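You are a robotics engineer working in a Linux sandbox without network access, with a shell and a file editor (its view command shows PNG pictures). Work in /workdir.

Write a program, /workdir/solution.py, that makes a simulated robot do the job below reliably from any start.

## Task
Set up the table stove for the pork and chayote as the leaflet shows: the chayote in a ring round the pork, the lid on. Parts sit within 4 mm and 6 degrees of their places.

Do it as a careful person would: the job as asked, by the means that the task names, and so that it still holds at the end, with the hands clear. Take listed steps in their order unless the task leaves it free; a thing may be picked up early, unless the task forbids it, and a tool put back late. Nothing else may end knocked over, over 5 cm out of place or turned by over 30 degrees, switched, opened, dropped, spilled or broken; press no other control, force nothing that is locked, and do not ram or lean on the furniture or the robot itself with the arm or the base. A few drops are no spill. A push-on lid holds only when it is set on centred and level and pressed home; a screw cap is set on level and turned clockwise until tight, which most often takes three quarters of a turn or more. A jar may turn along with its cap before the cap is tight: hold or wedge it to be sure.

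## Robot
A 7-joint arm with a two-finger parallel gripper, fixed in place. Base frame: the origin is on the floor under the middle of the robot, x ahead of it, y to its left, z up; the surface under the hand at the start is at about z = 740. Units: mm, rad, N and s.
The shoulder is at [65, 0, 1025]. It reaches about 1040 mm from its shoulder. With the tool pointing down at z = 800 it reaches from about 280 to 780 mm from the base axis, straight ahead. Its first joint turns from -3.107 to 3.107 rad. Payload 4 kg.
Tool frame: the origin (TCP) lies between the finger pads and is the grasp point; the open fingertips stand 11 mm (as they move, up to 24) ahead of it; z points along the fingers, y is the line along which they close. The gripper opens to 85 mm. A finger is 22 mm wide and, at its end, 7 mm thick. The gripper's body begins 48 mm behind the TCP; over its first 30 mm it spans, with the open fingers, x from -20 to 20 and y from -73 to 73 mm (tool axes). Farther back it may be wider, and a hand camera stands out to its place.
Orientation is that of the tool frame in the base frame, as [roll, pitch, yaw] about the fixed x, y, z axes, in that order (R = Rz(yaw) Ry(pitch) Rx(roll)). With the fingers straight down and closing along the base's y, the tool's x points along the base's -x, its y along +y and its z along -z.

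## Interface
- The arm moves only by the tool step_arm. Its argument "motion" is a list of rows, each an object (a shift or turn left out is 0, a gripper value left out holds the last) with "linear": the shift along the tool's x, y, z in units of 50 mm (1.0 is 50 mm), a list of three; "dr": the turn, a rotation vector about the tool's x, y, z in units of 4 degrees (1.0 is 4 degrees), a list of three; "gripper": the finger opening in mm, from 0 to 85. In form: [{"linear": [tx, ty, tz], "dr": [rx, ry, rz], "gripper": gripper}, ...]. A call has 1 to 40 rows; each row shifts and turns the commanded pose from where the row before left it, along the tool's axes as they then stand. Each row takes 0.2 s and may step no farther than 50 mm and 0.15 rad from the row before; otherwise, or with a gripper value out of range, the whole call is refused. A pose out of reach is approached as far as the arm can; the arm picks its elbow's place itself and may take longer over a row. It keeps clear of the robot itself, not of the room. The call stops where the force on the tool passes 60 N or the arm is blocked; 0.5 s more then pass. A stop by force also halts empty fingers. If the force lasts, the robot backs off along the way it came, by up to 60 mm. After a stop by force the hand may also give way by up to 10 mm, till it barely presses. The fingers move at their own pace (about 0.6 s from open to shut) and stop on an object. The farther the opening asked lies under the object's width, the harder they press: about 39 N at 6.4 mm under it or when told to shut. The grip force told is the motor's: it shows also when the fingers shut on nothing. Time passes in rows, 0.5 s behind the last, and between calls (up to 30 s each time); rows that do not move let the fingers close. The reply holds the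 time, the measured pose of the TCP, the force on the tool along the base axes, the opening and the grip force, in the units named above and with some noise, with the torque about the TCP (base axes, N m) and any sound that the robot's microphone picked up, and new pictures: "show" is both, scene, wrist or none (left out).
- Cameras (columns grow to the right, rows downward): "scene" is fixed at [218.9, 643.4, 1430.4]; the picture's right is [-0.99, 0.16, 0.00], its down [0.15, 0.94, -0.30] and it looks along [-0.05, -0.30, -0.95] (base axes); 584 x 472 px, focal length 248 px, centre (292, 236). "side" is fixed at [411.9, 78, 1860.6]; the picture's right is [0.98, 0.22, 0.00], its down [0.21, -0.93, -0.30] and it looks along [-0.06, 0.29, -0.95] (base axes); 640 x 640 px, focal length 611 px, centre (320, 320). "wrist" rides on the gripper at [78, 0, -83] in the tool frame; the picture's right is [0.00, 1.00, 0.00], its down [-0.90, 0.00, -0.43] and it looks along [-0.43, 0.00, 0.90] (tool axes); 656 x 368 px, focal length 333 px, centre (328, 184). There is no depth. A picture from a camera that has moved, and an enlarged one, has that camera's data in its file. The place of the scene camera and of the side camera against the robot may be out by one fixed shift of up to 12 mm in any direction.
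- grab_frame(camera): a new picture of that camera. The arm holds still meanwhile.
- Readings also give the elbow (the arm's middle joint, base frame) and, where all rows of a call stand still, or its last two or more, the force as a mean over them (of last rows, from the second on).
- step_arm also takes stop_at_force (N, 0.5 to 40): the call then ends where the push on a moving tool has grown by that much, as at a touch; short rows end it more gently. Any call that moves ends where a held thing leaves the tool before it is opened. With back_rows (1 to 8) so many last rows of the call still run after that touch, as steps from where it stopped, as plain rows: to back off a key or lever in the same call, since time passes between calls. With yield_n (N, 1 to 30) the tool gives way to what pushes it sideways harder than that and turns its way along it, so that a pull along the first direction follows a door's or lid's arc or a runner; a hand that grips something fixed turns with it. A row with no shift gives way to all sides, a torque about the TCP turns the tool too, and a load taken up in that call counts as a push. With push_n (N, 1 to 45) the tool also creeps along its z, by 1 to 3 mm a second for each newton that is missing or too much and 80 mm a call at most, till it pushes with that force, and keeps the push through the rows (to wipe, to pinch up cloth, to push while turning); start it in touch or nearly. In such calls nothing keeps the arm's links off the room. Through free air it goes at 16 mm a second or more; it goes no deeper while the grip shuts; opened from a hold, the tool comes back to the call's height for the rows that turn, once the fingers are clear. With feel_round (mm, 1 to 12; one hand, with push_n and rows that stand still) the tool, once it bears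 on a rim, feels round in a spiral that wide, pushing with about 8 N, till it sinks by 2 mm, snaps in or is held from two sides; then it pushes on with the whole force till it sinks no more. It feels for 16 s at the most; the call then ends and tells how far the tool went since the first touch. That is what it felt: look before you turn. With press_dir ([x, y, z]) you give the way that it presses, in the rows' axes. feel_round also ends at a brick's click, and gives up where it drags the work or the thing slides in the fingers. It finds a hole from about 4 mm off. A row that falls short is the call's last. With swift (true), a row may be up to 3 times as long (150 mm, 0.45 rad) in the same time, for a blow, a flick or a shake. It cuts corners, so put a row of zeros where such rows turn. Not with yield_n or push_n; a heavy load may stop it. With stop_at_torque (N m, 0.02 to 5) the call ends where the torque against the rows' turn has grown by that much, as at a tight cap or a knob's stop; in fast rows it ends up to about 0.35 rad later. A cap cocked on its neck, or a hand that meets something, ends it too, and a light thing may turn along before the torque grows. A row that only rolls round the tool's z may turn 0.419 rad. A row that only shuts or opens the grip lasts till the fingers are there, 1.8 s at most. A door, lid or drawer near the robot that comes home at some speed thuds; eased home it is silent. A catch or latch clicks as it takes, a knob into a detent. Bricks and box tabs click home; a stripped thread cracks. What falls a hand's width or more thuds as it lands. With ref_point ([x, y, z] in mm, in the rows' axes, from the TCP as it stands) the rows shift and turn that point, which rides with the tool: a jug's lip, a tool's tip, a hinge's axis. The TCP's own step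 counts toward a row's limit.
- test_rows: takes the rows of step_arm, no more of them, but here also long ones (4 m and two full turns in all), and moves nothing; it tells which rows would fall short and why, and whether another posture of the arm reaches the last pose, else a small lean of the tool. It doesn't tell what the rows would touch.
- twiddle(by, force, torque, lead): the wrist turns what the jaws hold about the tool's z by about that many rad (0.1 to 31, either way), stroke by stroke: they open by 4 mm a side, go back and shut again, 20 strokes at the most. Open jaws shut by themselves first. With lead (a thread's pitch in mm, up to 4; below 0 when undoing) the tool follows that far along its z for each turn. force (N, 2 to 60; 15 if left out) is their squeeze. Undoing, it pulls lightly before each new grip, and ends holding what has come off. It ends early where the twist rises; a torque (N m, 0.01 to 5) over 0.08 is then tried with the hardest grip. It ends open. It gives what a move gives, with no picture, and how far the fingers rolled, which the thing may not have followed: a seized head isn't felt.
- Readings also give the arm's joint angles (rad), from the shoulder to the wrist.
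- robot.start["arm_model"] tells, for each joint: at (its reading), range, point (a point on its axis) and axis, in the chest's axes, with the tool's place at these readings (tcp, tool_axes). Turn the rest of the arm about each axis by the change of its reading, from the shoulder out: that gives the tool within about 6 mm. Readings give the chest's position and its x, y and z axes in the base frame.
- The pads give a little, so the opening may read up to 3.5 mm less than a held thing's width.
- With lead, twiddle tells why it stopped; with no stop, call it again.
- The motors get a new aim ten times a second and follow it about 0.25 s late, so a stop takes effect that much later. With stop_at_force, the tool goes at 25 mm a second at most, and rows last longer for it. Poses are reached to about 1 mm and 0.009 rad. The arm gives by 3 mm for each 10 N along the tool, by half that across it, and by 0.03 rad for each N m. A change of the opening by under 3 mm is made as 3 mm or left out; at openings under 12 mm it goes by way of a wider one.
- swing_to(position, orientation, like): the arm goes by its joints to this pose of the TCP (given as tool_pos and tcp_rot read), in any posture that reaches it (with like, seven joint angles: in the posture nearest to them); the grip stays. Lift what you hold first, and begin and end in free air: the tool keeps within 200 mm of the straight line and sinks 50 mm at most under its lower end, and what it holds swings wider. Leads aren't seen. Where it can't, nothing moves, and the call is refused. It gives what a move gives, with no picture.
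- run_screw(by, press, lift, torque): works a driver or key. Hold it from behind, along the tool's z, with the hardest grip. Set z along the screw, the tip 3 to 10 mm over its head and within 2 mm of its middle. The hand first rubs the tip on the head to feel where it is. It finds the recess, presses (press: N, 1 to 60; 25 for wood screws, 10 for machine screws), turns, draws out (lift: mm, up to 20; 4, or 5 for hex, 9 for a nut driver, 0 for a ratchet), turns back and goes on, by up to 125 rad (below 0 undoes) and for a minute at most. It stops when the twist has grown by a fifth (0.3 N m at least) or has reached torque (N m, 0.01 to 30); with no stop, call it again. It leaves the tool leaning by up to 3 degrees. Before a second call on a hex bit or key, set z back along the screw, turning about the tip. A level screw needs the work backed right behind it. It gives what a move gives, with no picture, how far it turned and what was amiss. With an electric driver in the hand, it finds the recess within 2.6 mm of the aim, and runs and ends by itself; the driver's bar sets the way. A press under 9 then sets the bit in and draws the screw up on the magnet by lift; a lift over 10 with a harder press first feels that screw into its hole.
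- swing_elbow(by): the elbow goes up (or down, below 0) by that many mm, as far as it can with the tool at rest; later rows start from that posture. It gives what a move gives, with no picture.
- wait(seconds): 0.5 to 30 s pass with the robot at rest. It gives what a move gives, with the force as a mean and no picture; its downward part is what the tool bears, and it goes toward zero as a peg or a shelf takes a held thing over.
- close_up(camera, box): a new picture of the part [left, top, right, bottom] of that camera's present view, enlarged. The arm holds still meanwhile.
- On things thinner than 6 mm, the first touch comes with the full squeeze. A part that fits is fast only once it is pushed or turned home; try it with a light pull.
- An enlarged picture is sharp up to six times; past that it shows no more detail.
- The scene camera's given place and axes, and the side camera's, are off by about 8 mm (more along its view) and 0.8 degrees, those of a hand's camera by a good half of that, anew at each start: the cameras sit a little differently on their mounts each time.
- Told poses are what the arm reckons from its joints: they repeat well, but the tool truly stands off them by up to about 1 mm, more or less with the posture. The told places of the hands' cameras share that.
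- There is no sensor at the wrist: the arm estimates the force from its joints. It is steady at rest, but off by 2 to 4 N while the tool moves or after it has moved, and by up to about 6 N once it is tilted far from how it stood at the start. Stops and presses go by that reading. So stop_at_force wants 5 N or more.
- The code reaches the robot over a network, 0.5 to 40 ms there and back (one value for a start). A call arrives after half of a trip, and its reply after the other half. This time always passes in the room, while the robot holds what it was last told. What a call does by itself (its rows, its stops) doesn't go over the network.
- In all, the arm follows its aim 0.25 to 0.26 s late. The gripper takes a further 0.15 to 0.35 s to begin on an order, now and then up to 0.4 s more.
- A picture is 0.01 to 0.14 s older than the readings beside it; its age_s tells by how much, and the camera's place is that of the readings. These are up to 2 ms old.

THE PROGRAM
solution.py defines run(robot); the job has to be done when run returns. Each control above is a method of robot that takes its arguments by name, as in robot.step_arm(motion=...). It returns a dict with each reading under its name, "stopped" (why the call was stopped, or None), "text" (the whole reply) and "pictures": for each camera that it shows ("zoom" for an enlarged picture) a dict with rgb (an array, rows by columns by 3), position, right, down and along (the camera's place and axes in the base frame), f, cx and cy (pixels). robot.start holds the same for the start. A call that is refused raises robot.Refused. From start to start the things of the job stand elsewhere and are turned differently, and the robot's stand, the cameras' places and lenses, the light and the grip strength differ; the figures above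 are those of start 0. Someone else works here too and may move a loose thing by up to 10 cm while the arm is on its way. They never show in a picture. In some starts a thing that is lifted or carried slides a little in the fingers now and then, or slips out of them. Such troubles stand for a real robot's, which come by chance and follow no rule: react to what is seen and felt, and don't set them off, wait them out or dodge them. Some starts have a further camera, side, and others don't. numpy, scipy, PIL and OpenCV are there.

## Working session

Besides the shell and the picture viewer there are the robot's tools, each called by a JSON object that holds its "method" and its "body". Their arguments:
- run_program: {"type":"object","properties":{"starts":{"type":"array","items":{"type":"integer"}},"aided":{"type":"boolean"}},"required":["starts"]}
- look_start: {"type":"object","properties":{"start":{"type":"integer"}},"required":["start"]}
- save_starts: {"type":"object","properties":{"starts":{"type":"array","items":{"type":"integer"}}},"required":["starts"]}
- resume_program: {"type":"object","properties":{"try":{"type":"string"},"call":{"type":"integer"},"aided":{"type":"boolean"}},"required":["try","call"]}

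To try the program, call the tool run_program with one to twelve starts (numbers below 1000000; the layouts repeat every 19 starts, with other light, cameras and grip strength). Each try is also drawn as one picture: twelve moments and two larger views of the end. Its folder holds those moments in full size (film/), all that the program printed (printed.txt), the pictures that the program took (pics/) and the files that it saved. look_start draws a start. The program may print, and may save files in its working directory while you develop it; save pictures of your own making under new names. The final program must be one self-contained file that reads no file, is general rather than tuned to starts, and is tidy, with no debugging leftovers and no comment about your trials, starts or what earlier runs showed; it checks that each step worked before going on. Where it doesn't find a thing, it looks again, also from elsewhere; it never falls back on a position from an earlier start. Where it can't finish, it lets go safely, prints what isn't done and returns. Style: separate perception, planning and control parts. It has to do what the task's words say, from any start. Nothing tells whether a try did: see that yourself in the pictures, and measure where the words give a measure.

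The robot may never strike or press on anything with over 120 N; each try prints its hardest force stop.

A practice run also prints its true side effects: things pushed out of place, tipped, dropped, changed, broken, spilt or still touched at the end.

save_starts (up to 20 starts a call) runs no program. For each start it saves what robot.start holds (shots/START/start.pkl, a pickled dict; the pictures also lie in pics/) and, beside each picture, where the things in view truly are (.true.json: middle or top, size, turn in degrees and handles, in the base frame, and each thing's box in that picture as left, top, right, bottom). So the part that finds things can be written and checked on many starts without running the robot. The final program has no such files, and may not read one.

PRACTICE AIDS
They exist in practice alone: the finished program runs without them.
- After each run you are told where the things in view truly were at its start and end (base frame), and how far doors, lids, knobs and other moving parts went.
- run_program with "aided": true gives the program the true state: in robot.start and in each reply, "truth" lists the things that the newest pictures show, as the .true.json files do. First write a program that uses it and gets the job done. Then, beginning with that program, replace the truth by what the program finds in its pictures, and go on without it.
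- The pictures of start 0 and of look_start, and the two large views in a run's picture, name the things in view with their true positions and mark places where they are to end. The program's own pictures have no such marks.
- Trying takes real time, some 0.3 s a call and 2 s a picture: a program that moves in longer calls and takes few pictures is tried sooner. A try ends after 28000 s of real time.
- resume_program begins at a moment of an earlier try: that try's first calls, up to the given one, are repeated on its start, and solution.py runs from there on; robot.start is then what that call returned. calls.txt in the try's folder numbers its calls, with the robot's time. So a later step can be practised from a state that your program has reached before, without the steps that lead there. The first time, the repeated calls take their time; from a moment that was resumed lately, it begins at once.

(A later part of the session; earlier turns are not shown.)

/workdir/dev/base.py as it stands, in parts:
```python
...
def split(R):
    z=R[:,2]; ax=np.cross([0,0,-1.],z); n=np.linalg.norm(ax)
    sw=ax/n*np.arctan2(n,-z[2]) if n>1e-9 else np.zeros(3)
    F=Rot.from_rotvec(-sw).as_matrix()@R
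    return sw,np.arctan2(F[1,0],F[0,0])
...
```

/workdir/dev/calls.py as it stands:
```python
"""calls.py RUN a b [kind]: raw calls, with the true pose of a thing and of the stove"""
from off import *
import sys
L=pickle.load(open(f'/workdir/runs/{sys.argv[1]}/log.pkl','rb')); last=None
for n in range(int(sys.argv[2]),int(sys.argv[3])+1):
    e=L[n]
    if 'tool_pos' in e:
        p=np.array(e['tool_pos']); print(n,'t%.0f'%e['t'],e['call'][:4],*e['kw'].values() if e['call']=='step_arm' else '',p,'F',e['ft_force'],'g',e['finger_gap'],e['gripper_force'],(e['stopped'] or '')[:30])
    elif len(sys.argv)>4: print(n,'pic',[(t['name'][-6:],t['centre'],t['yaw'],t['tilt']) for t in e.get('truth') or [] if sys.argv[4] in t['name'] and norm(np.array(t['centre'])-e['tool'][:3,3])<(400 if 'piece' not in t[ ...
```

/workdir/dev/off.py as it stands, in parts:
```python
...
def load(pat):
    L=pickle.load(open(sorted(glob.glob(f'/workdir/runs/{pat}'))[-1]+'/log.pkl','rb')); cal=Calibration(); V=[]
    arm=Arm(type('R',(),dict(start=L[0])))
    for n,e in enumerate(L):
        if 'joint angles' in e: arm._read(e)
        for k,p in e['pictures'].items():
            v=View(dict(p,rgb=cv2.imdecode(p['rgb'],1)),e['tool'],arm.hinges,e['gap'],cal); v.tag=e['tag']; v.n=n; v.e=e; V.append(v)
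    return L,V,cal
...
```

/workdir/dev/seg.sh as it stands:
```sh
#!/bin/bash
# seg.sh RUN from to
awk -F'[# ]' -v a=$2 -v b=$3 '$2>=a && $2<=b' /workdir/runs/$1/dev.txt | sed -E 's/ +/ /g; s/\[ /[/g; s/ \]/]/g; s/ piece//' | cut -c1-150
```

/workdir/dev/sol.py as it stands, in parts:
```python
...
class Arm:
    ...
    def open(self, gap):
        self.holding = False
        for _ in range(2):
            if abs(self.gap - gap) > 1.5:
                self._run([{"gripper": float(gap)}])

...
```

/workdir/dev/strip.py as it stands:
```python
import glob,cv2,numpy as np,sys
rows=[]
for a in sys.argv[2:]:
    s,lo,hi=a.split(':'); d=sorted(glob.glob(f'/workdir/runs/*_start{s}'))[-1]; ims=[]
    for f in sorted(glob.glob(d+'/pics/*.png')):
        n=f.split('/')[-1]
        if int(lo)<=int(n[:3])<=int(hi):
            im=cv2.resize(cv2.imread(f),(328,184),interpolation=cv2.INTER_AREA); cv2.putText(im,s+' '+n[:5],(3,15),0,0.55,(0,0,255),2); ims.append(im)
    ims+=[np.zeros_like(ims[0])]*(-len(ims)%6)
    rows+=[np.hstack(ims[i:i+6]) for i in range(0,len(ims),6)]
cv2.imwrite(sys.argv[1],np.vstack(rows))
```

```bash
cd /workdir/dev; python strip.py /tmp/s.png 129:186:209 129:489:514 129:529:557; head -c 300 ../runs/023_start129/calls.txt | tr '\n' ';'; awk '{print $4,$5,$6}' ../runs/023_start129/calls.txt | sort | uniq -c; bash seg.sh 024_start129 478 560 | grep -v "stands\|glance"; python calls.py 024_start129 505 518
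```

```text
1 7.4 s swing_to;2 8.9 s step_arm;3 8.9 s grab_frame;4 10.8 s step_arm;5 10.8 s grab_frame;6 12.6 s step_arm;7 12.6 s grab_frame;8 14.3 s step_arm;9 14.3 s grab_frame;10 16.2 s step_arm;11 16.2 s grab_frame;12 18.1 s step_arm;13 18.1 s grab_frame;14 19.9 s step_arm;15 19.9 s grab_frame;16 21.6 s ste    189 close_up  
     46 grab_frame  
    430 step_arm  
     36 swing_to  
#482 close 31.3 -> 35.3 12.0
#485 put change [0.3 -0.1 -2.5 -0.3 2.9 0.] hold ERR [-0.1 2.3 -1.] yaw 1.1 tilt 94/97
#487 set_down [-0.1 0.1 0.1] 35.3 12.0 [0.3, -0.2, -0.1]
#496 !! staged True chayote [304.1 104. 764.] y-153.5 t96.7
#503 inspect chayote [83] [305.9 101.1 762.9] y-154.4 t94.4 ERR [0. -0.2 -0.1] yaw 0.5 tilt 94/97
#503 NOPLAN chayote [305.9 101.1 762.9] y-154.4 t94.4 40 0.1s
#503 TRANSFER chayote cost 21.7/11.6 w 30.7 open 42 lean 50/45 reach 374/593 [-0.3 17.6 15.5] 55.0
#509 close 26.0 -> 29.4 14.4
#517 !! put back
#530 !! stove [560.9 50.6 739.7] y-91.7 t0.0
#530 !! staged False chayote [305.9 101.1 762.9] y-154.4 t94.4
#536 inspect chayote [83] [308.1 100.7 763.3] y-155.8 t97.6 ERR [0.2 -0.5 0.3] yaw 0.2 tilt 98/97
#536 NOPLAN chayote [308.1 100.7 763.3] y-155.8 t97.6 40 0.1s
#536 TRANSFER chayote cost 23.6/10.6 w 32.4 open 43 lean 53/45 reach 384/481 [-0.3 15. 12.9] 55.0
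#543 close 27.7 -> 30.7 12.2
#547 put change [-0.2 -0.3 -0. 0. 0. -0.1] hold ERR [0.9 0.1 -0.7] yaw -0.1 tilt 0/2
#549 set_down [-0.2 0.6 0.3] 30.7 11.8 [-2.4, 0.3, 1.1]
#558 !! staged True chayote [311.5 178.9 764.4] y-0.1 t0.4
505 t1037 step 11 [285.1 155.4 813.7] F [-1.1, 0.9, 1.1] g 41.2 0.0 
507 t1040 step 15 7.0 [301.3 115.7 779.6] F [0.0, 1.5, -0.3] g 41.2 0.0 
509 t1042 step 1 [301.2 115.7 779.9] F [0.3, 1.9, 0.1] g 29.4 14.4 
510 t1044 step 7 [291.3 139.1 823.4] F [0.9, 0.2, -0.8] g 29.4 14.2 
511 t1046 step 37 [324.5  15.6 836.5] F [0.1, 1.5, -0.2] g 29.4 14.6 
512 t1049 step 12 [292.  138.3 823.5] F [-0.8, 0.6, 0.7] g 29.4 14.6 
513 t1052 step 10 7.0 [300.9 116.4 801.3] F [-0.9, 1.7, 0.3] g 29.4 14.3 
514 t1054 step 7 7.0 [301.7 115.8 780.3] F [0.0, 0.4, 1.3] g 29.4 14.4 
515 t1055 step 1 [301.8 115.8 780.3] F [-0.3, 0.8, 1.4] g 36.3 0.0 
516 t1057 step 6 [285.6 154.7 816.8] F [0.3, 0.6, -0.3] g 36.3 0.2 
517 t1059 step 8 [ 286.1  154.  1029.7] F [-0.6, 1.5, -2.9] g 36.3 0.0 
518 t1062 step 12 [ 464.7   70.7 1099.8] F [-0.4, -0.3, 0.6] g 36.3 0.1 
```

View /tmp/s.png

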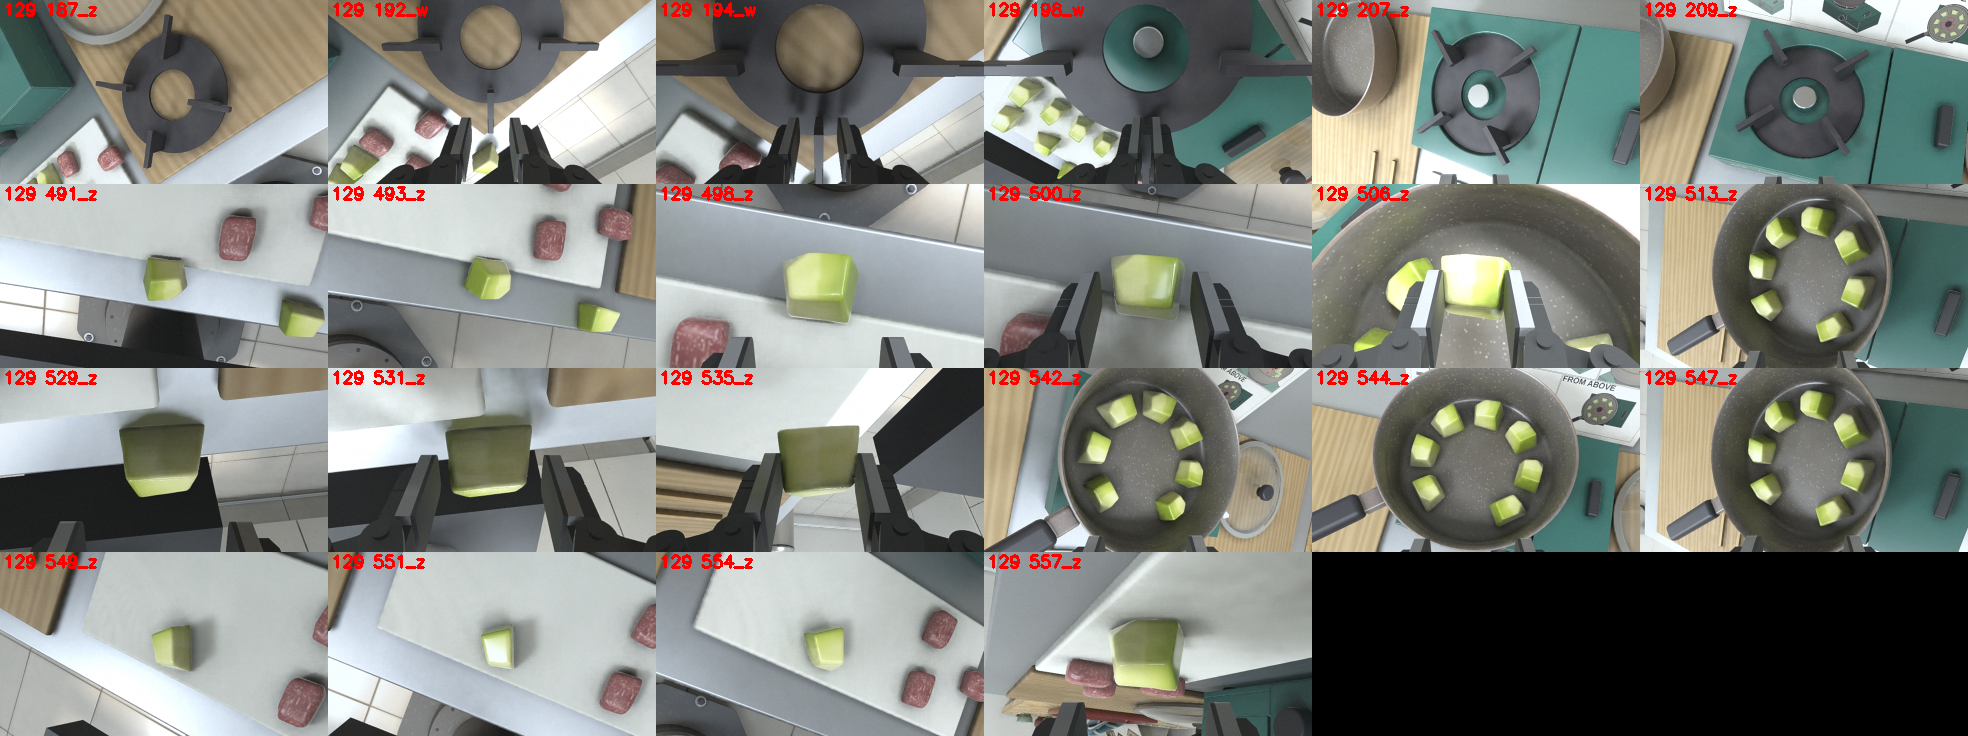

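```bash
cd /workdir/dev; sed -i "s#glob.glob(f'/workdir/runs/\*_start{s}')#glob.glob(f'/workdir/runs/{s}' if '_' in s else f'/workdir/runs/*_start{s}')#; s#cv2.putText(im,s+#cv2.putText(im,s[-3:]+#" strip.py; python strip.py /tmp/s.png 023_start129:189:204 023_start129:489:512 023_start129:529:551; python - <<'E'
import glob,json
calls=[l.split() for l in open('/workdir/runs/023_start129/calls.txt')]
pc=[i for i,c in enumerate(calls) if c[3] in('close_up','grab_frame')]
fs=[f for f in sorted(glob.glob('/workdir/runs/023_start129/pics/*.json')) if not f.split('/')[-1].startswith('000')]
for k,(f,i) in enumerate(zip(fs,pc)):
    n=int(f.split('/')[-1][:3])
    if 189<=n<=200 or 491<=n<=512 or 531<=n<=551 or 399<=n<=419:
        j=json.load(open(f)); print(n,'call',calls[i][0],j['position'],[round(a,2) for a in j['along']],[round(a,2) for a in j['down']],[c[1]+c[3][:2] for c in calls[pc[k-1]+1:i]])
E
python - <<'E'
import pickle
L=pickle.load(open('/workdir/runs/024_start129/log.pkl','rb')); print(L[511]['text'][-400:]); print(L[511]['joint angles'],L[511]['tcp_rot'])
E
```

```text
189 call 160 [252.8, -368.0, 1119.7] [0.15, 0.46, -0.87] [-0.84, 0.52, 0.13] ['308.2st', '314.2sw']
194 call 164 [377.7, -231.8, 929.5] [-0.31, 0.31, -0.9] [-0.64, 0.63, 0.43] ['318.2st', '319.5st', '322.0st']
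198 call 168 [470.1, -65.3, 1118.9] [-0.39, -0.29, -0.87] [-0.76, 0.63, 0.13] ['324.0st', '325.5st', '327.5st']
200 call 170 [348.9, -210.4, 1132.7] [-0.09, 0.07, -0.99] [-0.8, 0.58, 0.12] ['329.4st']
399 call 355 [282.5, 342.6, 1118.3] [0.1, -0.48, -0.87] [-0.9, -0.42, 0.13] ['699.2st', '703.3sw']
404 call 360 [298.5, 195.8, 922.6] [0.42, -0.11, -0.9] [0.9, -0.03, 0.43] ['710.6st', '715.8sw', '717.0st', '719.5st']
406 call 362 [299.1, 191.8, 868.3] [0.42, -0.11, -0.9] [0.9, -0.04, 0.43] ['723.2st']
412 call 367 [641.5, 133.1, 1028.1] [-0.42, 0.22, -0.88] [-0.9, 0.0, 0.43] ['724.7st', '726.7st', '735.2st', '737.9st']
419 call 374 [532.4, 242.6, 1141.5] [-0.05, -0.48, -0.87] [-0.98, -0.13, 0.13] ['740.6st', '742.5st', '743.6st', '745.3st', '746.7st', '749.0st']
491 call 443 [233.8, 223.9, 1118.6] [-0.07, -0.48, -0.87] [-0.99, -0.09, 0.13] ['893.4st']
494 call 446 [246.9, 35.0, 934.4] [0.11, -0.01, -0.99] [0.98, 0.15, 0.11] ['901.0st', '903.5st']
496 call 448 [229.4, 31.4, 882.6] [0.11, -0.0, -0.99] [0.98, 0.16, 0.1] ['907.2st']
503 call 454 [518.7, 88.9, 1048.8] [-0.07, -0.26, -0.96] [0.72, 0.65, -0.24] ['909.2st', '911.1st', '919.6st', '928.2st', '929.5st']
512 call 463 [380.9, 101.7, 1168.5] [0.55, -0.18, -0.82] [0.74, -0.36, 0.57] ['935.1st', '937.6st', '939.5st', '940.7st', '942.4st', '944.3st', '952.8st', '954.6st']
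531 call 481 [233.9, 222.9, 1119.2] [-0.07, -0.48, -0.87] [-0.99, -0.09, 0.13] ['998.7st']
535 call 485 [241.0, 36.5, 934.8] [0.14, -0.01, -0.99] [0.98, 0.15, 0.14] ['1006.0st', '1007.0st', '1009.5st']
537 call 487 [224.2, 31.5, 881.9] [0.15, -0.01, -0.99] [0.98, 0.15, 0.15] ['1013.2st']
544 call 493 [518.7, 89.8, 1049.2] [-0.08, -0.27, -0.96] [0.72, 0.65, -0.24] ['1014.4st', '1016.4st', '1024.9st', '1033.6st', '1034.9st']
551 call 500 [590.1, -43.3, 1141.9] [-0.24, 0.42, -0.88] [-0.96, -0.26, 0.14] ['1037.7st', '1039.6st', '1040.8st', '1042.5st', '1043.7st', '1050.0st']
force: 14.6
joint angles: [0.269, 0.682, -0.801, 2.532, 1.306, 1.152, -0.511]
elbow: [314.0, 62.9, 1354.0]
out of reach, approached as far as the arm can: row 9 (row 9: joint 4 at its end (1 is at the shoulder); short by 5.0 mm and 0.017 rad)
joints allow a turn about the tool's z of: [2.618, -3.84]
chest position: [-0.2, 0.1, 1025.1]
chest axes: [[1.0, 0.0, 0.0], [0.0, 1.0, 0.0], [0.0, 0.0, 1.0]]
[0.269, 0.682, -0.801, 2.532, 1.306, 1.152, -0.511] [2.805, 0.597, 1.634]
```

View /tmp/s.png

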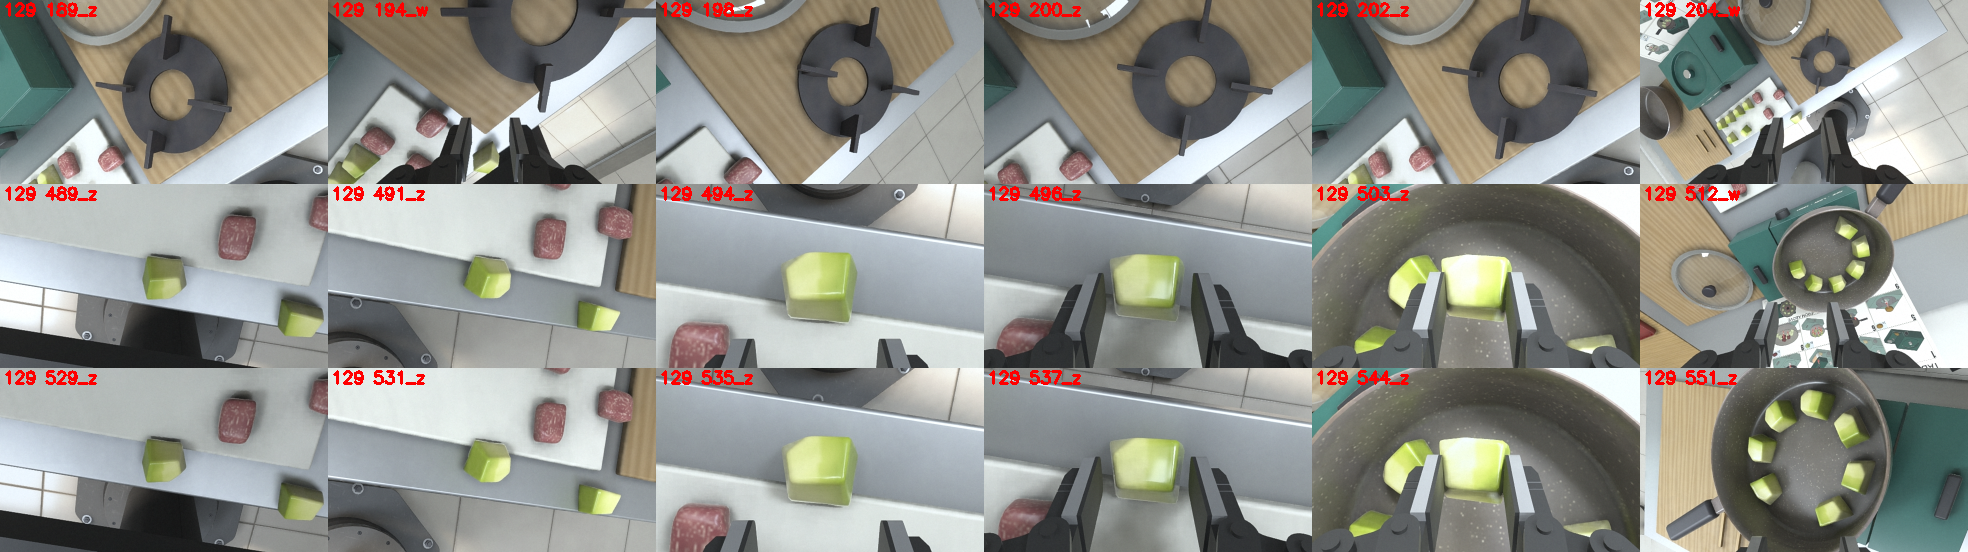

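```bash
cd /workdir/dev; cat > tl.py <<'E'
"""tl.py RUN: call durations between pictures"""
import glob,sys
d='/workdir/runs/'+sys.argv[1]
calls=[l.split() for l in open(d+'/calls.txt')]
fs=iter([f.split('/')[-1] for f in sorted(glob.glob(d+'/pics/*.json')) if not f.split('/')[-1].startswith('000')])
t=0; seg=[]
for c in calls:
    if c[3] in('close_up','grab_frame'):
        f=next(fs)
        if len(seg)>2: print('%s%s@%s[%s]'%(f[:3],f[4],c[0],' '.join(seg)),end=' ')
        seg=[]
    else: seg.append('%.0f'%(float(c[1])-t)+('S' if c[3]=='swing_to' else ''))
    t=float(c[1])
E
python tl.py 023_start129
```

```text
135w@111[2 2 6] 145z@120[2 3 1 1 1 2 2 2] 161w@135[3 1 2] 168w@141[1 2 7] 177z@149[3 3 1 1 2 2 6] 194w@164[4 1 2] 198z@168[2 2 2] 226w@194[1 2 6] 235z@202[3 3 1 1 2 2 2] 251w@217[5 2 2] 258w@223[2 2 6] 267z@231[3 3 1 1 2 2 2] 282w@245[3 1 2] 288w@251[1 2 6] 297z@259[2 3 2 2 1 3 4S] 313z@274[5 1 2] 319z@280[1 2 6] 328z@288[3 2 1 2 1 2 4S] 345z@304[5 1 2] 351z@310[2 2 8] 359z@317[3 2 1 2 1 5] 374z@331[6 1 2] 380z@337[1 2 6] 387z@344[3 2 1 2 1 3] 404z@360[7 5S 1 2] 412z@367[2 2 8 3] 419z@374[3 2 1 2 1 2] 437z@391[6 5S 1 2] 443z@397[1 2 4] 450z@404[2 2 1 2 1 4] 465z@418[5 1 2] 471z@424[1 2 9] 479z@431[2 2 1 2 2 3] 503z@454[2 2 8 9 1] 512w@463[6 2 2 1 2 2 8 2] 535z@485[7 1 2] 544z@493[1 2 9 9 1] 551z@500[3 2 1 2 1 6] 566z@515[3 1 2] 573z@521[2 2 5] 580z@528[2 2 1 2 2 4] 594z@542[4 1 3] 600z@548[1 2 6] 608z@555[3 2 2 2 2 3] 624z@571[8 1 1 2] 630z@577[1 2 6] 638z@584[3 2 1 2 1 4] 653z@599[4 1 3] 659z@605[1 2 6] 666z@612[3 2 1 2 1 2] 682z@627[3 1 3] 688z@633[2 2 5] 695z@640[3 2 1 2 1 3] 711z@655[5 1 2] 717z@661[1 2 5] 724z@668[3 2 1 2 1 3] 739w@683[3 1 2] 745w@689[2 2 6] 754z@697[3 3 1 1 2 1 2] 
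```

```bash
cd /workdir; cat > solution.py <<'E'
def run(robot):
    s = robot.start
    print(list(s), list(s.get("pictures") or {}))
    print(s["text"][-500:])
E
```

```text
(no output)
```

{"method": "resume_program", "body": {"try": "023_start129", "call": 455}}

```text
start 129: the program ran to its end; ended at 935 s after 0 calls; force stops 1, the hardest at 60 N; side effects: stove chayote is still touched; picture: runs/025_start129/film.png
truly, at the start (base frame, mm): table stove middle [553.0, 51.0, 784.0], turned -92.0 degrees; gas cartridge middle [350.0, 312.0, 783.0], turned -92.0 degrees; cartridge cover middle [336.0, -451.0, 780.0], turned 29.0 degrees; stove pan support middle [361.0, -215.0, 771.0], turned -90.0 degrees; brass burner head middle [480.0, -428.0, 758.0], turned 172.0 degrees; small deep pan middle [584.0, 469.0, 781.0], turned 173.0 degrees; raw chayote piece middle [376.0, 178.0, 764.0], turned 0.0 degrees; raw chayote piece middle [312.0, 178.0, 764.0], turned 8.0 degrees; raw chayote piece middle [376.0, 129.0, 764.0], turned -8.0 degrees; raw chayote piece middle [246.0, -93.0, 753.0], turned -94.0 degrees; raw chayote piece middle [376.0, 80.0, 764.0], turned 8.0 degrees; raw chayote piece middle [304.0, 104.0, 764.0], turned 112.0 degrees; raw chayote piece middle [376.0, 31.0, 764.0], turned 0.0 degrees; raw chayote piece middle [265.0, 35.0, 759.0], turned -83.0 degrees; pork collar piece middle [376.0, -18.0, 759.0], turned -8.0 degrees; pork collar piece middle [312.0, -18.0, 759.0], turned 0.0 degrees
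truly, at the end (base frame, mm): table stove middle [553.0, 51.0, 784.0], turned -92.0 degrees; gas cartridge middle [557.0, -45.0, 785.0], turned -92.0 degrees; cartridge cover middle [557.0, -44.0, 806.0], turned -92.0 degrees; stove pan support middle [562.0, 100.0, 831.0], turned -2.0 degrees; brass burner head middle [562.0, 100.0, 828.0], turned -126.0 degrees; small deep pan middle [521.0, 154.0, 883.0], turned -142.0 degrees; raw chayote piece middle [567.0, 167.0, 871.0], turned 177.0 degrees; raw chayote piece middle [612.0, 146.0, 871.0], turned 131.0 degrees; raw chayote piece middle [561.0, 32.0, 871.0], turned 0.0 degrees; raw chayote piece middle [246.0, -93.0, 753.0], turned -94.0 degrees; raw chayote piece middle [517.0, 150.0, 871.0], turned -138.0 degrees; raw chayote piece middle [610.0, 51.0, 871.0], turned 42.0 degrees; raw chayote piece middle [632.0, 99.0, 871.0], turned 89.0 degrees; raw chayote piece middle [275.0, 39.0, 813.0], turned -84.0 degrees; pork collar piece middle [376.0, -18.0, 759.0], turned -8.0 degrees; pork collar piece middle [312.0, -18.0, 759.0], turned 0.0 degrees
['stopped', 'text', 't', 'tool_pos', 'tcp_rot', 'ft_force', 'ft_torque', 'finger_gap', 'gripper_force', 'joint angles', 'elbow', "joints allow a turn about the tool's z of", 'chest position', 'chest axes', 'stops so far', 'pictures', 'arm_model'] []
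t: 935.1
tool_pos: [284.5, 40.6, 832.5]
tcp_rot: [-3.124, -0.34, -2.993]
ft_force: [0.0, 0.7, 0.4]
ft_torque: [-0.03, -0.08, 0.14]
finger_gap: 29.4
gripper_force: 14.2
joint angles: [0.864, 0.611, 0.956, 2.225, -0.489, 0.956, -2.541]
elbow: [225.9, 181.0, 1366.0]
joints allow a turn about the tool's z of: [1.571, -6.283]
chest position: [-0.2, 0.1, 1025.1]
chest axes: [[1.0, 0.0, 0.0], [0.0, 1.0, 0.0], [0.0, 0.0, 1.0]]
stops so far: 1, the hardest at 60 N
```

```bash
cd /workdir; cp solution.py dev/probe.py; cp dev/final_023.py solution.py; ls runs | tail -2
```

```text
024_start136
025_start129
```

```bash
cd /workdir; cp dev/probe.py solution.py; awk '{d=$2-t; t=$2; if($4=="swing_to") printf "%d(%.1f,%.1f) ", $1, p, d; p=d}' runs/023_start129/calls.txt; echo; awk '{d=$2-t; t=$2; if($4=="swing_to") printf "%d(%.1f,%.1f) ", $1, p, d; p=d}' runs/024_start129/calls.txt
```

```text
1(0.0,7.4) 17(1.7,2.9) 20(1.9,5.3) 45(2.0,5.2) 50(2.9,5.2) 59(1.8,5.7) 66(5.2,4.0) 79(4.6,3.8) 82(3.1,3.8) 87(1.6,5.8) 92(2.2,4.4) 101(5.2,3.1) 122(2.2,4.5) 159(2.1,6.0) 184(2.3,6.2) 212(2.6,7.3) 258(3.4,4.3) 269(2.6,4.2) 287(1.7,3.7) 294(6.6,4.3) 299(4.8,3.6) 354(5.0,4.1) 357(7.3,5.2) 378(1.8,6.6) 385(5.4,3.8) 388(5.9,5.0) 435(1.9,6.6) 440(3.4,6.5) 473(2.5,5.3) 478(4.1,6.9) 510(1.7,5.5) 565(1.8,6.1) 592(1.6,3.6) 622(1.8,5.7) 650(1.7,5.9) 678(2.5,7.0) 
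1(0.0,7.5) 17(1.7,2.9) 20(1.9,5.3) 43(2.6,5.7) 52(1.7,5.6) 57(3.2,9.1) 66(4.9,3.9) 79(4.5,4.0) 86(1.9,5.7) 91(2.4,4.3) 100(5.1,3.1) 120(2.3,5.9) 157(2.1,6.1) 186(2.5,7.2) 232(3.4,4.3) 287(1.8,3.9) 298(5.1,4.2) 326(4.4,3.8) 329(5.3,6.2) 351(11.1,4.0) 356(5.0,4.0) 359(7.4,5.1) 380(1.8,6.6) 387(4.6,4.0) 390(5.0,5.4) 437(1.8,6.5) 442(3.3,5.6) 474(1.8,6.7) 502(4.6,4.0) 519(2.9,4.5) 592(1.6,5.9) 610(1.8,3.6) 621(1.5,5.8) 649(1.7,5.8) 677(2.8,7.1) 
```

{"method": "resume_program", "body": {"try": "023_start129", "call": 230}}

```text
start 129: the program ran to its end; ended at 445 s after 0 calls; force stops 1, the hardest at 60 N; side effects: none; picture: runs/026_start129/film.png
truly, at the start (base frame, mm): table stove middle [553.0, 51.0, 784.0], turned -92.0 degrees; gas cartridge middle [350.0, 312.0, 783.0], turned -92.0 degrees; cartridge cover middle [336.0, -451.0, 780.0], turned 29.0 degrees; stove pan support middle [361.0, -215.0, 771.0], turned -90.0 degrees; brass burner head middle [480.0, -428.0, 758.0], turned 172.0 degrees; small deep pan middle [584.0, 469.0, 781.0], turned 173.0 degrees; raw chayote piece middle [376.0, 178.0, 764.0], turned 0.0 degrees; raw chayote piece middle [312.0, 178.0, 764.0], turned 8.0 degrees; raw chayote piece middle [376.0, 129.0, 764.0], turned -8.0 degrees; raw chayote piece middle [246.0, -93.0, 753.0], turned -94.0 degrees; raw chayote piece middle [376.0, 80.0, 764.0], turned 8.0 degrees; raw chayote piece middle [304.0, 104.0, 764.0], turned 112.0 degrees; raw chayote piece middle [376.0, 31.0, 764.0], turned 0.0 degrees; raw chayote piece middle [265.0, 35.0, 759.0], turned -83.0 degrees; pork collar piece middle [376.0, -18.0, 759.0], turned -8.0 degrees; pork collar piece middle [312.0, -18.0, 759.0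], turned 0.0 degrees
truly, at the end (base frame, mm): table stove middle [553.0, 51.0, 784.0], turned -92.0 degrees; gas cartridge middle [557.0, -45.0, 785.0], turned -92.0 degrees; cartridge cover middle [557.0, -44.0, 806.0], turned -92.0 degrees; stove pan support middle [562.0, 100.0, 831.0], turned -2.0 degrees; brass burner head middle [562.0, 100.0, 828.0], turned -126.0 degrees; small deep pan middle [584.0, 469.0, 781.0], turned 173.0 degrees; raw chayote piece middle [376.0, 178.0, 764.0], turned 0.0 degrees; raw chayote piece middle [312.0, 178.0, 764.0], turned 8.0 degrees; raw chayote piece middle [376.0, 129.0, 764.0], turned -8.0 degrees; raw chayote piece middle [246.0, -93.0, 753.0], turned -94.0 degrees; raw chayote piece middle [376.0, 80.0, 764.0], turned 8.0 degrees; raw chayote piece middle [304.0, 104.0, 764.0], turned 112.0 degrees; raw chayote piece middle [376.0, 31.0, 764.0], turned 0.0 degrees; raw chayote piece middle [265.0, 35.0, 759.0], turned -83.0 degrees; pork collar piece middle [376.0, -18.0, 759.0], turned -8.0 degrees; pork collar piece middle [312.0, -18.0, 759.0], turned 0.0 degrees
['stopped', 'text', 't', 'tool_pos', 'tcp_rot', 'ft_force', 'ft_torque', 'finger_gap', 'gripper_force', 'joint angles', 'elbow', "joints allow a turn about the tool's z of", 'chest position', 'chest axes', 'stops so far', 'pictures', 'arm_model'] []
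t: 444.8
tool_pos: [534.5, -15.4, 1028.6]
tcp_rot: [-2.635, -0.257, 0.052]
ft_force: [-3.2, -0.7, -1.7]
ft_torque: [0.43, -0.35, -0.28]
finger_gap: 60.8
gripper_force: 0.1
joint angles: [-0.546, 0.398, -0.223, 1.587, -0.515, 1.194, 0.661]
elbow: [195.9, -89.0, 1413.0]
joints allow a turn about the tool's z of: [4.014, -3.84]
chest position: [-0.2, 0.1, 1025.1]
chest axes: [[1.0, -0.0001, 0.0], [0.0001, 1.0, 0.0], [0.0, 0.0, 1.0]]
stops so far: 1, the hardest at 60 N
```

```bash
cd /workdir; python - <<'E'
import glob,json
calls=[l.split() for l in open('/workdir/runs/023_start129/calls.txt')]
pc=[i for i,c in enumerate(calls) if c[3] in('close_up','grab_frame')]
fs=[f for f in sorted(glob.glob('/workdir/runs/023_start129/pics/*.json')) if not f.split('/')[-1].startswith('000')]
for k,(f,i) in enumerate(zip(fs,pc)):
    if 40<i<106:
        j=json.load(open(f)); print(calls[i][0],[int(a) for a in j['position']],''.join('%.1f%s '%(float(calls[m][1])-float(calls[m-1][1]),calls[m][3][1]) for m in range(pc[k-1]+1,i)),end='| ')
E
```

```text
43 [353, 48, 1116] 2.3t | 46 [298, -153, 1119] 2.0t 5.2w | 48 [395, -161, 1118] 2.3t | 51 [391, 29, 1129] 2.9t 5.2w | 53 [358, 217, 1119] 2.1t | 55 [334, 76, 1119] 3.1t | 57 [331, -134, 1115] 2.1t | 60 [168, -265, 1119] 1.8t 5.7w | 62 [420, 23, 1121] 4.0t | 64 [322, 185, 1130] 2.8t | 67 [200, 333, 1119] 5.2t 4.0w | 69 [285, 340, 1118] 1.7t | 71 [364, 168, 1132] 2.4t | 73 [469, 9, 1118] 2.6t | 75 [380, -77, 1120] 3.0t | 77 [344, 115, 1126] 1.8t | 80 [237, 276, 1118] 4.6t 3.8w | 83 [404, 85, 1119] 3.1t 3.8w | 85 [379, -107, 1125] 1.8t | 88 [285, -275, 1119] 1.6t 5.8w | 90 [300, -209, 1119] 1.8t | 93 [378, -24, 1121] 2.2t 4.4w | 95 [327, 170, 1118] 2.2t | 97 [482, 187, 1119] 10.2t | 99 [307, 264, 1137] 1.7t | 102 [219, 432, 1119] 5.2t 3.1w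 | 105 [438, 300, 934] 5.2t 2.3t | 
```

{"method": "resume_program", "body": {"try": "023_start129", "call": 81}}

```text
start 129: the program ran to its end; ended at 163 s after 0 calls; force stops 0; side effects: none; picture: runs/027_start129/film.png
truly, at the start (base frame, mm): table stove middle [553.0, 51.0, 784.0], turned -92.0 degrees; gas cartridge middle [350.0, 312.0, 783.0], turned -92.0 degrees; cartridge cover middle [336.0, -451.0, 780.0], turned 29.0 degrees; stove pan support middle [361.0, -215.0, 771.0], turned -90.0 degrees; brass burner head middle [480.0, -428.0, 758.0], turned 172.0 degrees; small deep pan middle [584.0, 469.0, 781.0], turned 173.0 degrees; raw chayote piece middle [376.0, 178.0, 764.0], turned 0.0 degrees; raw chayote piece middle [312.0, 178.0, 764.0], turned 8.0 degrees; raw chayote piece middle [376.0, 129.0, 764.0], turned -8.0 degrees; raw chayote piece middle [246.0, -93.0, 753.0], turned -94.0 degrees; raw chayote piece middle [376.0, 80.0, 764.0], turned 8.0 degrees; raw chayote piece middle [304.0, 104.0, 764.0], turned 112.0 degrees; raw chayote piece middle [376.0, 31.0, 764.0], turned 0.0 degrees; raw chayote piece middle [265.0, 35.0, 759.0], turned -83.0 degrees; pork collar piece middle [376.0, -18.0, 759.0], turned -8.0 degrees; pork collar piece middle [312.0, -18.0, 759.0], turned 0.0 degrees
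truly, at the end (base frame, mm): table stove middle [553.0, 51.0, 784.0], turned -92.0 degrees; gas cartridge middle [350.0, 312.0, 783.0], turned -92.0 degrees; cartridge cover middle [336.0, -451.0, 780.0], turned 29.0 degrees; stove pan support middle [361.0, -215.0, 771.0], turned -90.0 degrees; brass burner head middle [480.0, -428.0, 758.0], turned 172.0 degrees; small deep pan middle [584.0, 469.0, 781.0], turned 173.0 degrees; raw chayote piece middle [376.0, 178.0, 764.0], turned 0.0 degrees; raw chayote piece middle [312.0, 178.0, 764.0], turned 8.0 degrees; raw chayote piece middle [376.0, 129.0, 764.0], turned -8.0 degrees; raw chayote piece middle [246.0, -93.0, 753.0], turned -94.0 degrees; raw chayote piece middle [376.0, 80.0, 764.0], turned 8.0 degrees; raw chayote piece middle [304.0, 104.0, 764.0], turned 112.0 degrees; raw chayote piece middle [376.0, 31.0, 764.0], turned 0.0 degrees; raw chayote piece middle [265.0, 35.0, 759.0], turned -83.0 degrees; pork collar piece middle [376.0, -18.0, 759.0], turned -8.0 degrees; pork collar piece middle [312.0, -18.0, 759.0], turned 0.0 degrees
['stopped', 'text', 't', 'tool_pos', 'tcp_rot', 'ft_force', 'ft_torque', 'finger_gap', 'gripper_force', 'joint angles', 'elbow', "joints allow a turn about the tool's z of", 'chest position', 'chest axes', 'pictures', 'arm_model'] []
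t: 163.3
tool_pos: [342.9, 56.9, 1029.3]
tcp_rot: [2.634, -0.257, -0.176]
ft_force: [-2.5, 3.4, -1.2]
ft_torque: [-0.27, -0.26, 0.13]
finger_gap: 85.2
gripper_force: 0.1
joint angles: [-0.248, 0.326, -1.229, 1.929, 0.695, 1.571, -1.44]
elbow: [182.9, -41.0, 1425.0]
joints allow a turn about the tool's z of: [1.745, -4.887]
chest position: [-0.2, 0.1, 1025.1]
chest axes: [[1.0, 0.0, 0.0], [0.0, 1.0, 0.0], [0.0, 0.0, 1.0]]
```

{"method": "resume_program", "body": {"try": "023_start129", "call": 96}}

```text
start 129: the program ran to its end; ended at 197 s after 0 calls; force stops 0; side effects: none; picture: runs/028_start129/film.png
truly, at the start (base frame, mm): table stove middle [553.0, 51.0, 784.0], turned -92.0 degrees; gas cartridge middle [350.0, 312.0, 783.0], turned -92.0 degrees; cartridge cover middle [336.0, -451.0, 780.0], turned 29.0 degrees; stove pan support middle [361.0, -215.0, 771.0], turned -90.0 degrees; brass burner head middle [480.0, -428.0, 758.0], turned 172.0 degrees; small deep pan middle [584.0, 469.0, 781.0], turned 173.0 degrees; raw chayote piece middle [376.0, 178.0, 764.0], turned 0.0 degrees; raw chayote piece middle [312.0, 178.0, 764.0], turned 8.0 degrees; raw chayote piece middle [376.0, 129.0, 764.0], turned -8.0 degrees; raw chayote piece middle [246.0, -93.0, 753.0], turned -94.0 degrees; raw chayote piece middle [376.0, 80.0, 764.0], turned 8.0 degrees; raw chayote piece middle [304.0, 104.0, 764.0], turned 112.0 degrees; raw chayote piece middle [376.0, 31.0, 764.0], turned 0.0 degrees; raw chayote piece middle [265.0, 35.0, 759.0], turned -83.0 degrees; pork collar piece middle [376.0, -18.0, 759.0], turned -8.0 degrees; pork collar piece middle [312.0, -18.0, 759.0], turned 0.0 degrees
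truly, at the end (base frame, mm): table stove middle [553.0, 51.0, 784.0], turned -92.0 degrees; gas cartridge middle [350.0, 312.0, 783.0], turned -92.0 degrees; cartridge cover middle [336.0, -451.0, 780.0], turned 29.0 degrees; stove pan support middle [361.0, -215.0, 771.0], turned -90.0 degrees; brass burner head middle [480.0, -428.0, 758.0], turned 172.0 degrees; small deep pan middle [584.0, 469.0, 781.0], turned 173.0 degrees; raw chayote piece middle [376.0, 178.0, 764.0], turned 0.0 degrees; raw chayote piece middle [312.0, 178.0, 764.0], turned 8.0 degrees; raw chayote piece middle [376.0, 129.0, 764.0], turned -8.0 degrees; raw chayote piece middle [246.0, -93.0, 753.0], turned -94.0 degrees; raw chayote piece middle [376.0, 80.0, 764.0], turned 8.0 degrees; raw chayote piece middle [304.0, 104.0, 764.0], turned 112.0 degrees; raw chayote piece middle [376.0, 31.0, 764.0], turned 0.0 degrees; raw chayote piece middle [265.0, 35.0, 759.0], turned -83.0 degrees; pork collar piece middle [376.0, -18.0, 759.0], turned -8.0 degrees; pork collar piece middle [312.0, -18.0, 759.0], turned 0.0 degrees
['stopped', 'text', 't', 'tool_pos', 'tcp_rot', 'ft_force', 'ft_torque', 'finger_gap', 'gripper_force', 'joint angles', 'elbow', "joints allow a turn about the tool's z of", 'chest position', 'chest axes', 'pictures', 'arm_model'] []
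t: 197.4
tool_pos: [413.4, 184.8, 1029.7]
tcp_rot: [-2.628, -0.26, 0.675]
ft_force: [-2.3, -0.7, -0.8]
ft_torque: [0.09, -0.24, -0.24]
finger_gap: 85.2
gripper_force: 0.1
joint angles: [-0.45, 0.349, -0.677, 1.742, -0.382, 1.18, 0.702]
elbow: [182.9, -67.0, 1422.0]
joints allow a turn about the tool's z of: [4.014, -4.014]
chest position: [-0.2, 0.1, 1025.1]
chest axes: [[1.0, 0.0, 0.0], [0.0, 1.0, 0.0], [0.0, 0.0, 1.0]]
```

{"method": "resume_program", "body": {"try": "023_start129", "call": 140}}

```text
start 129: the program ran to its end; ended at 281 s after 0 calls; force stops 0; side effects: stove cover is still touched; picture: runs/029_start129/film.png
truly, at the start (base frame, mm): table stove middle [553.0, 51.0, 784.0], turned -92.0 degrees; gas cartridge middle [350.0, 312.0, 783.0], turned -92.0 degrees; cartridge cover middle [336.0, -451.0, 780.0], turned 29.0 degrees; stove pan support middle [361.0, -215.0, 771.0], turned -90.0 degrees; brass burner head middle [480.0, -428.0, 758.0], turned 172.0 degrees; small deep pan middle [584.0, 469.0, 781.0], turned 173.0 degrees; raw chayote piece middle [376.0, 178.0, 764.0], turned 0.0 degrees; raw chayote piece middle [312.0, 178.0, 764.0], turned 8.0 degrees; raw chayote piece middle [376.0, 129.0, 764.0], turned -8.0 degrees; raw chayote piece middle [246.0, -93.0, 753.0], turned -94.0 degrees; raw chayote piece middle [376.0, 80.0, 764.0], turned 8.0 degrees; raw chayote piece middle [304.0, 104.0, 764.0], turned 112.0 degrees; raw chayote piece middle [376.0, 31.0, 764.0], turned 0.0 degrees; raw chayote piece middle [265.0, 35.0, 759.0], turned -83.0 degrees; pork collar piece middle [376.0, -18.0, 759.0], turned -8.0 degrees; pork collar piece middle [312.0, -18.0, 759.0], turned 0.0 degrees
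truly, at the end (base frame, mm): table stove middle [553.0, 51.0, 784.0], turned -92.0 degrees; gas cartridge middle [558.0, -45.0, 785.0], turned -92.0 degrees; cartridge cover middle [559.0, -42.0, 861.0], turned -92.0 degrees; stove pan support middle [361.0, -215.0, 771.0], turned -90.0 degrees; brass burner head middle [480.0, -428.0, 758.0], turned 172.0 degrees; small deep pan middle [584.0, 469.0, 781.0], turned 173.0 degrees; raw chayote piece middle [376.0, 178.0, 764.0], turned 0.0 degrees; raw chayote piece middle [312.0, 178.0, 764.0], turned 8.0 degrees; raw chayote piece middle [376.0, 129.0, 764.0], turned -8.0 degrees; raw chayote piece middle [246.0, -93.0, 753.0], turned -94.0 degrees; raw chayote piece middle [376.0, 80.0, 764.0], turned 8.0 degrees; raw chayote piece middle [304.0, 104.0, 764.0], turned 112.0 degrees; raw chayote piece middle [376.0, 31.0, 764.0], turned 0.0 degrees; raw chayote piece middle [265.0, 35.0, 759.0], turned -83.0 degrees; pork collar piece middle [376.0, -18.0, 759.0], turned -8.0 degrees; pork collar piece middle [312.0, -18.0, 759.0], turned 0.0 degrees
['stopped', 'text', 't', 'tool_pos', 'tcp_rot', 'ft_force', 'ft_torque', 'finger_gap', 'gripper_force', 'joint angles', 'elbow', "joints allow a turn about the tool's z of", 'chest position', 'chest axes', 'pictures', 'arm_model'] []
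t: 280.7
tool_pos: [557.7, -61.3, 905.1]
tcp_rot: [3.14, 0.005, 3.114]
ft_force: [-1.8, 1.2, -1.8]
ft_torque: [0.01, -0.15, 0.07]
finger_gap: 13.9
gripper_force: 28.3
joint angles: [0.545, 0.888, 1.288, 1.56, -0.871, 1.356, -2.332]
elbow: [347.9, 163.0, 1285.0]
joints allow a turn about the tool's z of: [0.873, -6.283]
chest position: [-0.2, 0.1, 1025.1]
chest axes: [[1.0, 0.0, 0.0], [0.0, 1.0, 0.0], [0.0, 0.0, 1.0]]
```

```bash
cd /workdir; awk '{d=$2-t; t=$2; if($1>140 && $1<=230) {if($4 ~ /close|grab/) printf "| %d: ",$1+1; else printf "%.1f%s ", d, ($4=="swing_to"?"S":"")}}' runs/023_start129/calls.txt
```

```text
| 142: 2.7 3.0 1.1 1.1 1.8 1.5 6.0 | 150: 2.1 | 152: 2.2 | 154: 3.2 | 156: 1.7 | 158: 2.1 6.0S | 161: 4.0 1.3 2.5 | 165: 2.0 1.5 2.0 | 169: 1.9 | 171: 2.0 | 173: 3.3 | 175: 1.9 | 177: 2.1 | 179: 3.6 | 181: 2.5 | 183: 2.3 6.2S | 186: 3.4 2.5 | 189: 3.7 | 191: 1.4 1.9 5.5 | 195: 2.7 3.0 1.4 0.9 1.7 1.6 2.5 | 203: 2.5 | 205: 3.8 | 207: 4.9 | 209: 2.0 | 211: 2.6 7.3S | 214: 4.9 1.5 2.5 | 218: 3.7 | 220: 1.9 1.9 6.4 | 224: 2.7 3.0 1.2 1.1 1.7 1.6 1.7 
```

{"method": "resume_program", "body": {"try": "023_start129", "call": 196}}

```text
start 129: the program ran to its end; ended at 378 s after 0 calls; force stops 0; side effects: stove support is still touched; picture: runs/030_start129/film.png
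truly, at the start (base frame, mm): table stove middle [553.0, 51.0, 784.0], turned -92.0 degrees; gas cartridge middle [350.0, 312.0, 783.0], turned -92.0 degrees; cartridge cover middle [336.0, -451.0, 780.0], turned 29.0 degrees; stove pan support middle [361.0, -215.0, 771.0], turned -90.0 degrees; brass burner head middle [480.0, -428.0, 758.0], turned 172.0 degrees; small deep pan middle [584.0, 469.0, 781.0], turned 173.0 degrees; raw chayote piece middle [376.0, 178.0, 764.0], turned 0.0 degrees; raw chayote piece middle [312.0, 178.0, 764.0], turned 8.0 degrees; raw chayote piece middle [376.0, 129.0, 764.0], turned -8.0 degrees; raw chayote piece middle [246.0, -93.0, 753.0], turned -94.0 degrees; raw chayote piece middle [376.0, 80.0, 764.0], turned 8.0 degrees; raw chayote piece middle [304.0, 104.0, 764.0], turned 112.0 degrees; raw chayote piece middle [376.0, 31.0, 764.0], turned 0.0 degrees; raw chayote piece middle [265.0, 35.0, 759.0], turned -83.0 degrees; pork collar piece middle [376.0, -18.0, 759.0], turned -8.0 degrees; pork collar piece middle [312.0, -18.0, 759.0], turned 0.0 degrees
truly, at the end (base frame, mm): table stove middle [553.0, 51.0, 784.0], turned -92.0 degrees; gas cartridge middle [558.0, -45.0, 785.0], turned -92.0 degrees; cartridge cover middle [557.0, -43.0, 806.0], turned -92.0 degrees; stove pan support middle [561.0, 100.0, 831.0], turned -2.0 degrees; brass burner head middle [480.0, -428.0, 758.0], turned 172.0 degrees; small deep pan middle [584.0, 469.0, 781.0], turned 173.0 degrees; raw chayote piece middle [376.0, 178.0, 764.0], turned 0.0 degrees; raw chayote piece middle [312.0, 178.0, 764.0], turned 8.0 degrees; raw chayote piece middle [376.0, 129.0, 764.0], turned -8.0 degrees; raw chayote piece middle [246.0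, -93.0, 753.0], turned -94.0 degrees; raw chayote piece middle [376.0, 80.0, 764.0], turned 8.0 degrees; raw chayote piece middle [304.0, 104.0, 764.0], turned 112.0 degrees; raw chayote piece middle [376.0, 31.0, 764.0], turned 0.0 degrees; raw chayote piece middle [265.0, 35.0, 759.0], turned -83.0 degrees; pork collar piece middle [376.0, -18.0, 759.0], turned -8.0 degrees; pork collar piece middle [312.0, -18.0, 759.0], turned 0.0 degrees
['stopped', 'text', 't', 'tool_pos', 'tcp_rot', 'ft_force', 'ft_torque', 'finger_gap', 'gripper_force', 'joint angles', 'elbow', "joints allow a turn about the tool's z of", 'chest position', 'chest axes', 'stopped in row 12', 'pictures', 'arm_model'] []
t_force: [-0.6, -0.5, -3.2]
ft_torque: [-0.03, -0.01, -0.01]
finger_gap: 5.9
gripper_force: 27.8
joint angles: [-0.091, 0.627, -0.34, 1.709, 0.258, 0.853, 0.398]
elbow: [302.9, -28.0, 1367.0]
joints allow a turn about the tool's z of: [4.712, -3.316]
chest position: [-0.2, 0.1, 1025.1]
chest axes: [[1.0, 0.0, 0.0], [0.0, 1.0, 0.0], [0.0, 0.0, 1.0]]
stopped in row 12: the force on the tool changed by as much as was asked; the commanded pose now lies on the row's line, as far along as the tool got
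```

{"method": "resume_program", "body": {"try": "023_start129", "call": 197}}

```text
start 129: the program ran to its end; ended at 380 s after 0 calls; force stops 0; side effects: stove support is still touched; picture: runs/031_start129/film.png
truly, at the start (base frame, mm): table stove middle [553.0, 51.0, 784.0], turned -92.0 degrees; gas cartridge middle [350.0, 312.0, 783.0], turned -92.0 degrees; cartridge cover middle [336.0, -451.0, 780.0], turned 29.0 degrees; stove pan support middle [361.0, -215.0, 771.0], turned -90.0 degrees; brass burner head middle [480.0, -428.0, 758.0], turned 172.0 degrees; small deep pan middle [584.0, 469.0, 781.0], turned 173.0 degrees; raw chayote piece middle [376.0, 178.0, 764.0], turned 0.0 degrees; raw chayote piece middle [312.0, 178.0, 764.0], turned 8.0 degrees; raw chayote piece middle [376.0, 129.0, 764.0], turned -8.0 degrees; raw chayote piece middle [246.0, -93.0, 753.0], turned -94.0 degrees; raw chayote piece middle [376.0, 80.0, 764.0], turned 8.0 degrees; raw chayote piece middle [304.0, 104.0, 764.0], turned 112.0 degrees; raw chayote piece middle [376.0, 31.0, 764.0], turned 0.0 degrees; raw chayote piece middle [265.0, 35.0, 759.0], turned -83.0 degrees; pork collar piece middle [376.0, -18.0, 759.0], turned -8.0 degrees; pork collar piece middle [312.0, -18.0, 759.0], turned 0.0 degrees
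truly, at the end (base frame, mm): table stove middle [553.0, 51.0, 784.0], turned -92.0 degrees; gas cartridge middle [558.0, -45.0, 785.0], turned -92.0 degrees; cartridge cover middle [557.0, -43.0, 806.0], turned -92.0 degrees; stove pan support middle [562.0, 100.0, 831.0], turned -2.0 degrees; brass burner head middle [480.0, -428.0, 758.0], turned 172.0 degrees; small deep pan middle [584.0, 469.0, 781.0], turned 173.0 degrees; raw chayote piece middle [376.0, 178.0, 764.0], turned 0.0 degrees; raw chayote piece middle [312.0, 178.0, 764.0], turned 8.0 degrees; raw chayote piece middle [376.0, 129.0, 764.0], turned -8.0 degrees; raw chayote piece middle [246.0, -93.0, 753.0], turned -94.0 degrees; raw chayote piece middle [376.0, 80.0, 764.0], turned 8.0 degrees; raw chayote piece middle [304.0, 104.0, 764.0], turned 112.0 degrees; raw chayote piece middle [376.0, 31.0, 764.0], turned 0.0 degrees; raw chayote piece middle [265.0, 35.0, 759.0], turned -83.0 degrees; pork collar piece middle [376.0, -18.0, 759.0], turned -8.0 degrees; pork collar piece middle [312.0, -18.0, 759.0], turned 0.0 degrees
['stopped', 'text', 't', 'tool_pos', 'tcp_rot', 'ft_force', 'ft_torque', 'finger_gap', 'gripper_force', 'joint angles', 'elbow', "joints allow a turn about the tool's z of", 'chest position', 'chest axes', 'stopped in row 4', 'pictures', 'arm_model'] []

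ft_force: [-1.3, -0.5, -2.5]
ft_torque: [0.08, -0.16, 0.04]
finger_gap: 5.9
gripper_force: 27.8
joint angles: [-0.087, 0.627, -0.337, 1.707, 0.258, 0.855, 0.393]
elbow: [303.9, -27.0, 1367.0]
joints allow a turn about the tool's z of: [4.538, -3.316]
chest position: [-0.2, 0.1, 1025.1]
chest axes: [[1.0, 0.0, 0.0], [0.0, 1.0, 0.0], [0.0, 0.0, 1.0]]
stopped in row 4: the force on the tool changed by as much as was asked; the commanded pose now lies on the row's line, as far along as the tool got
```

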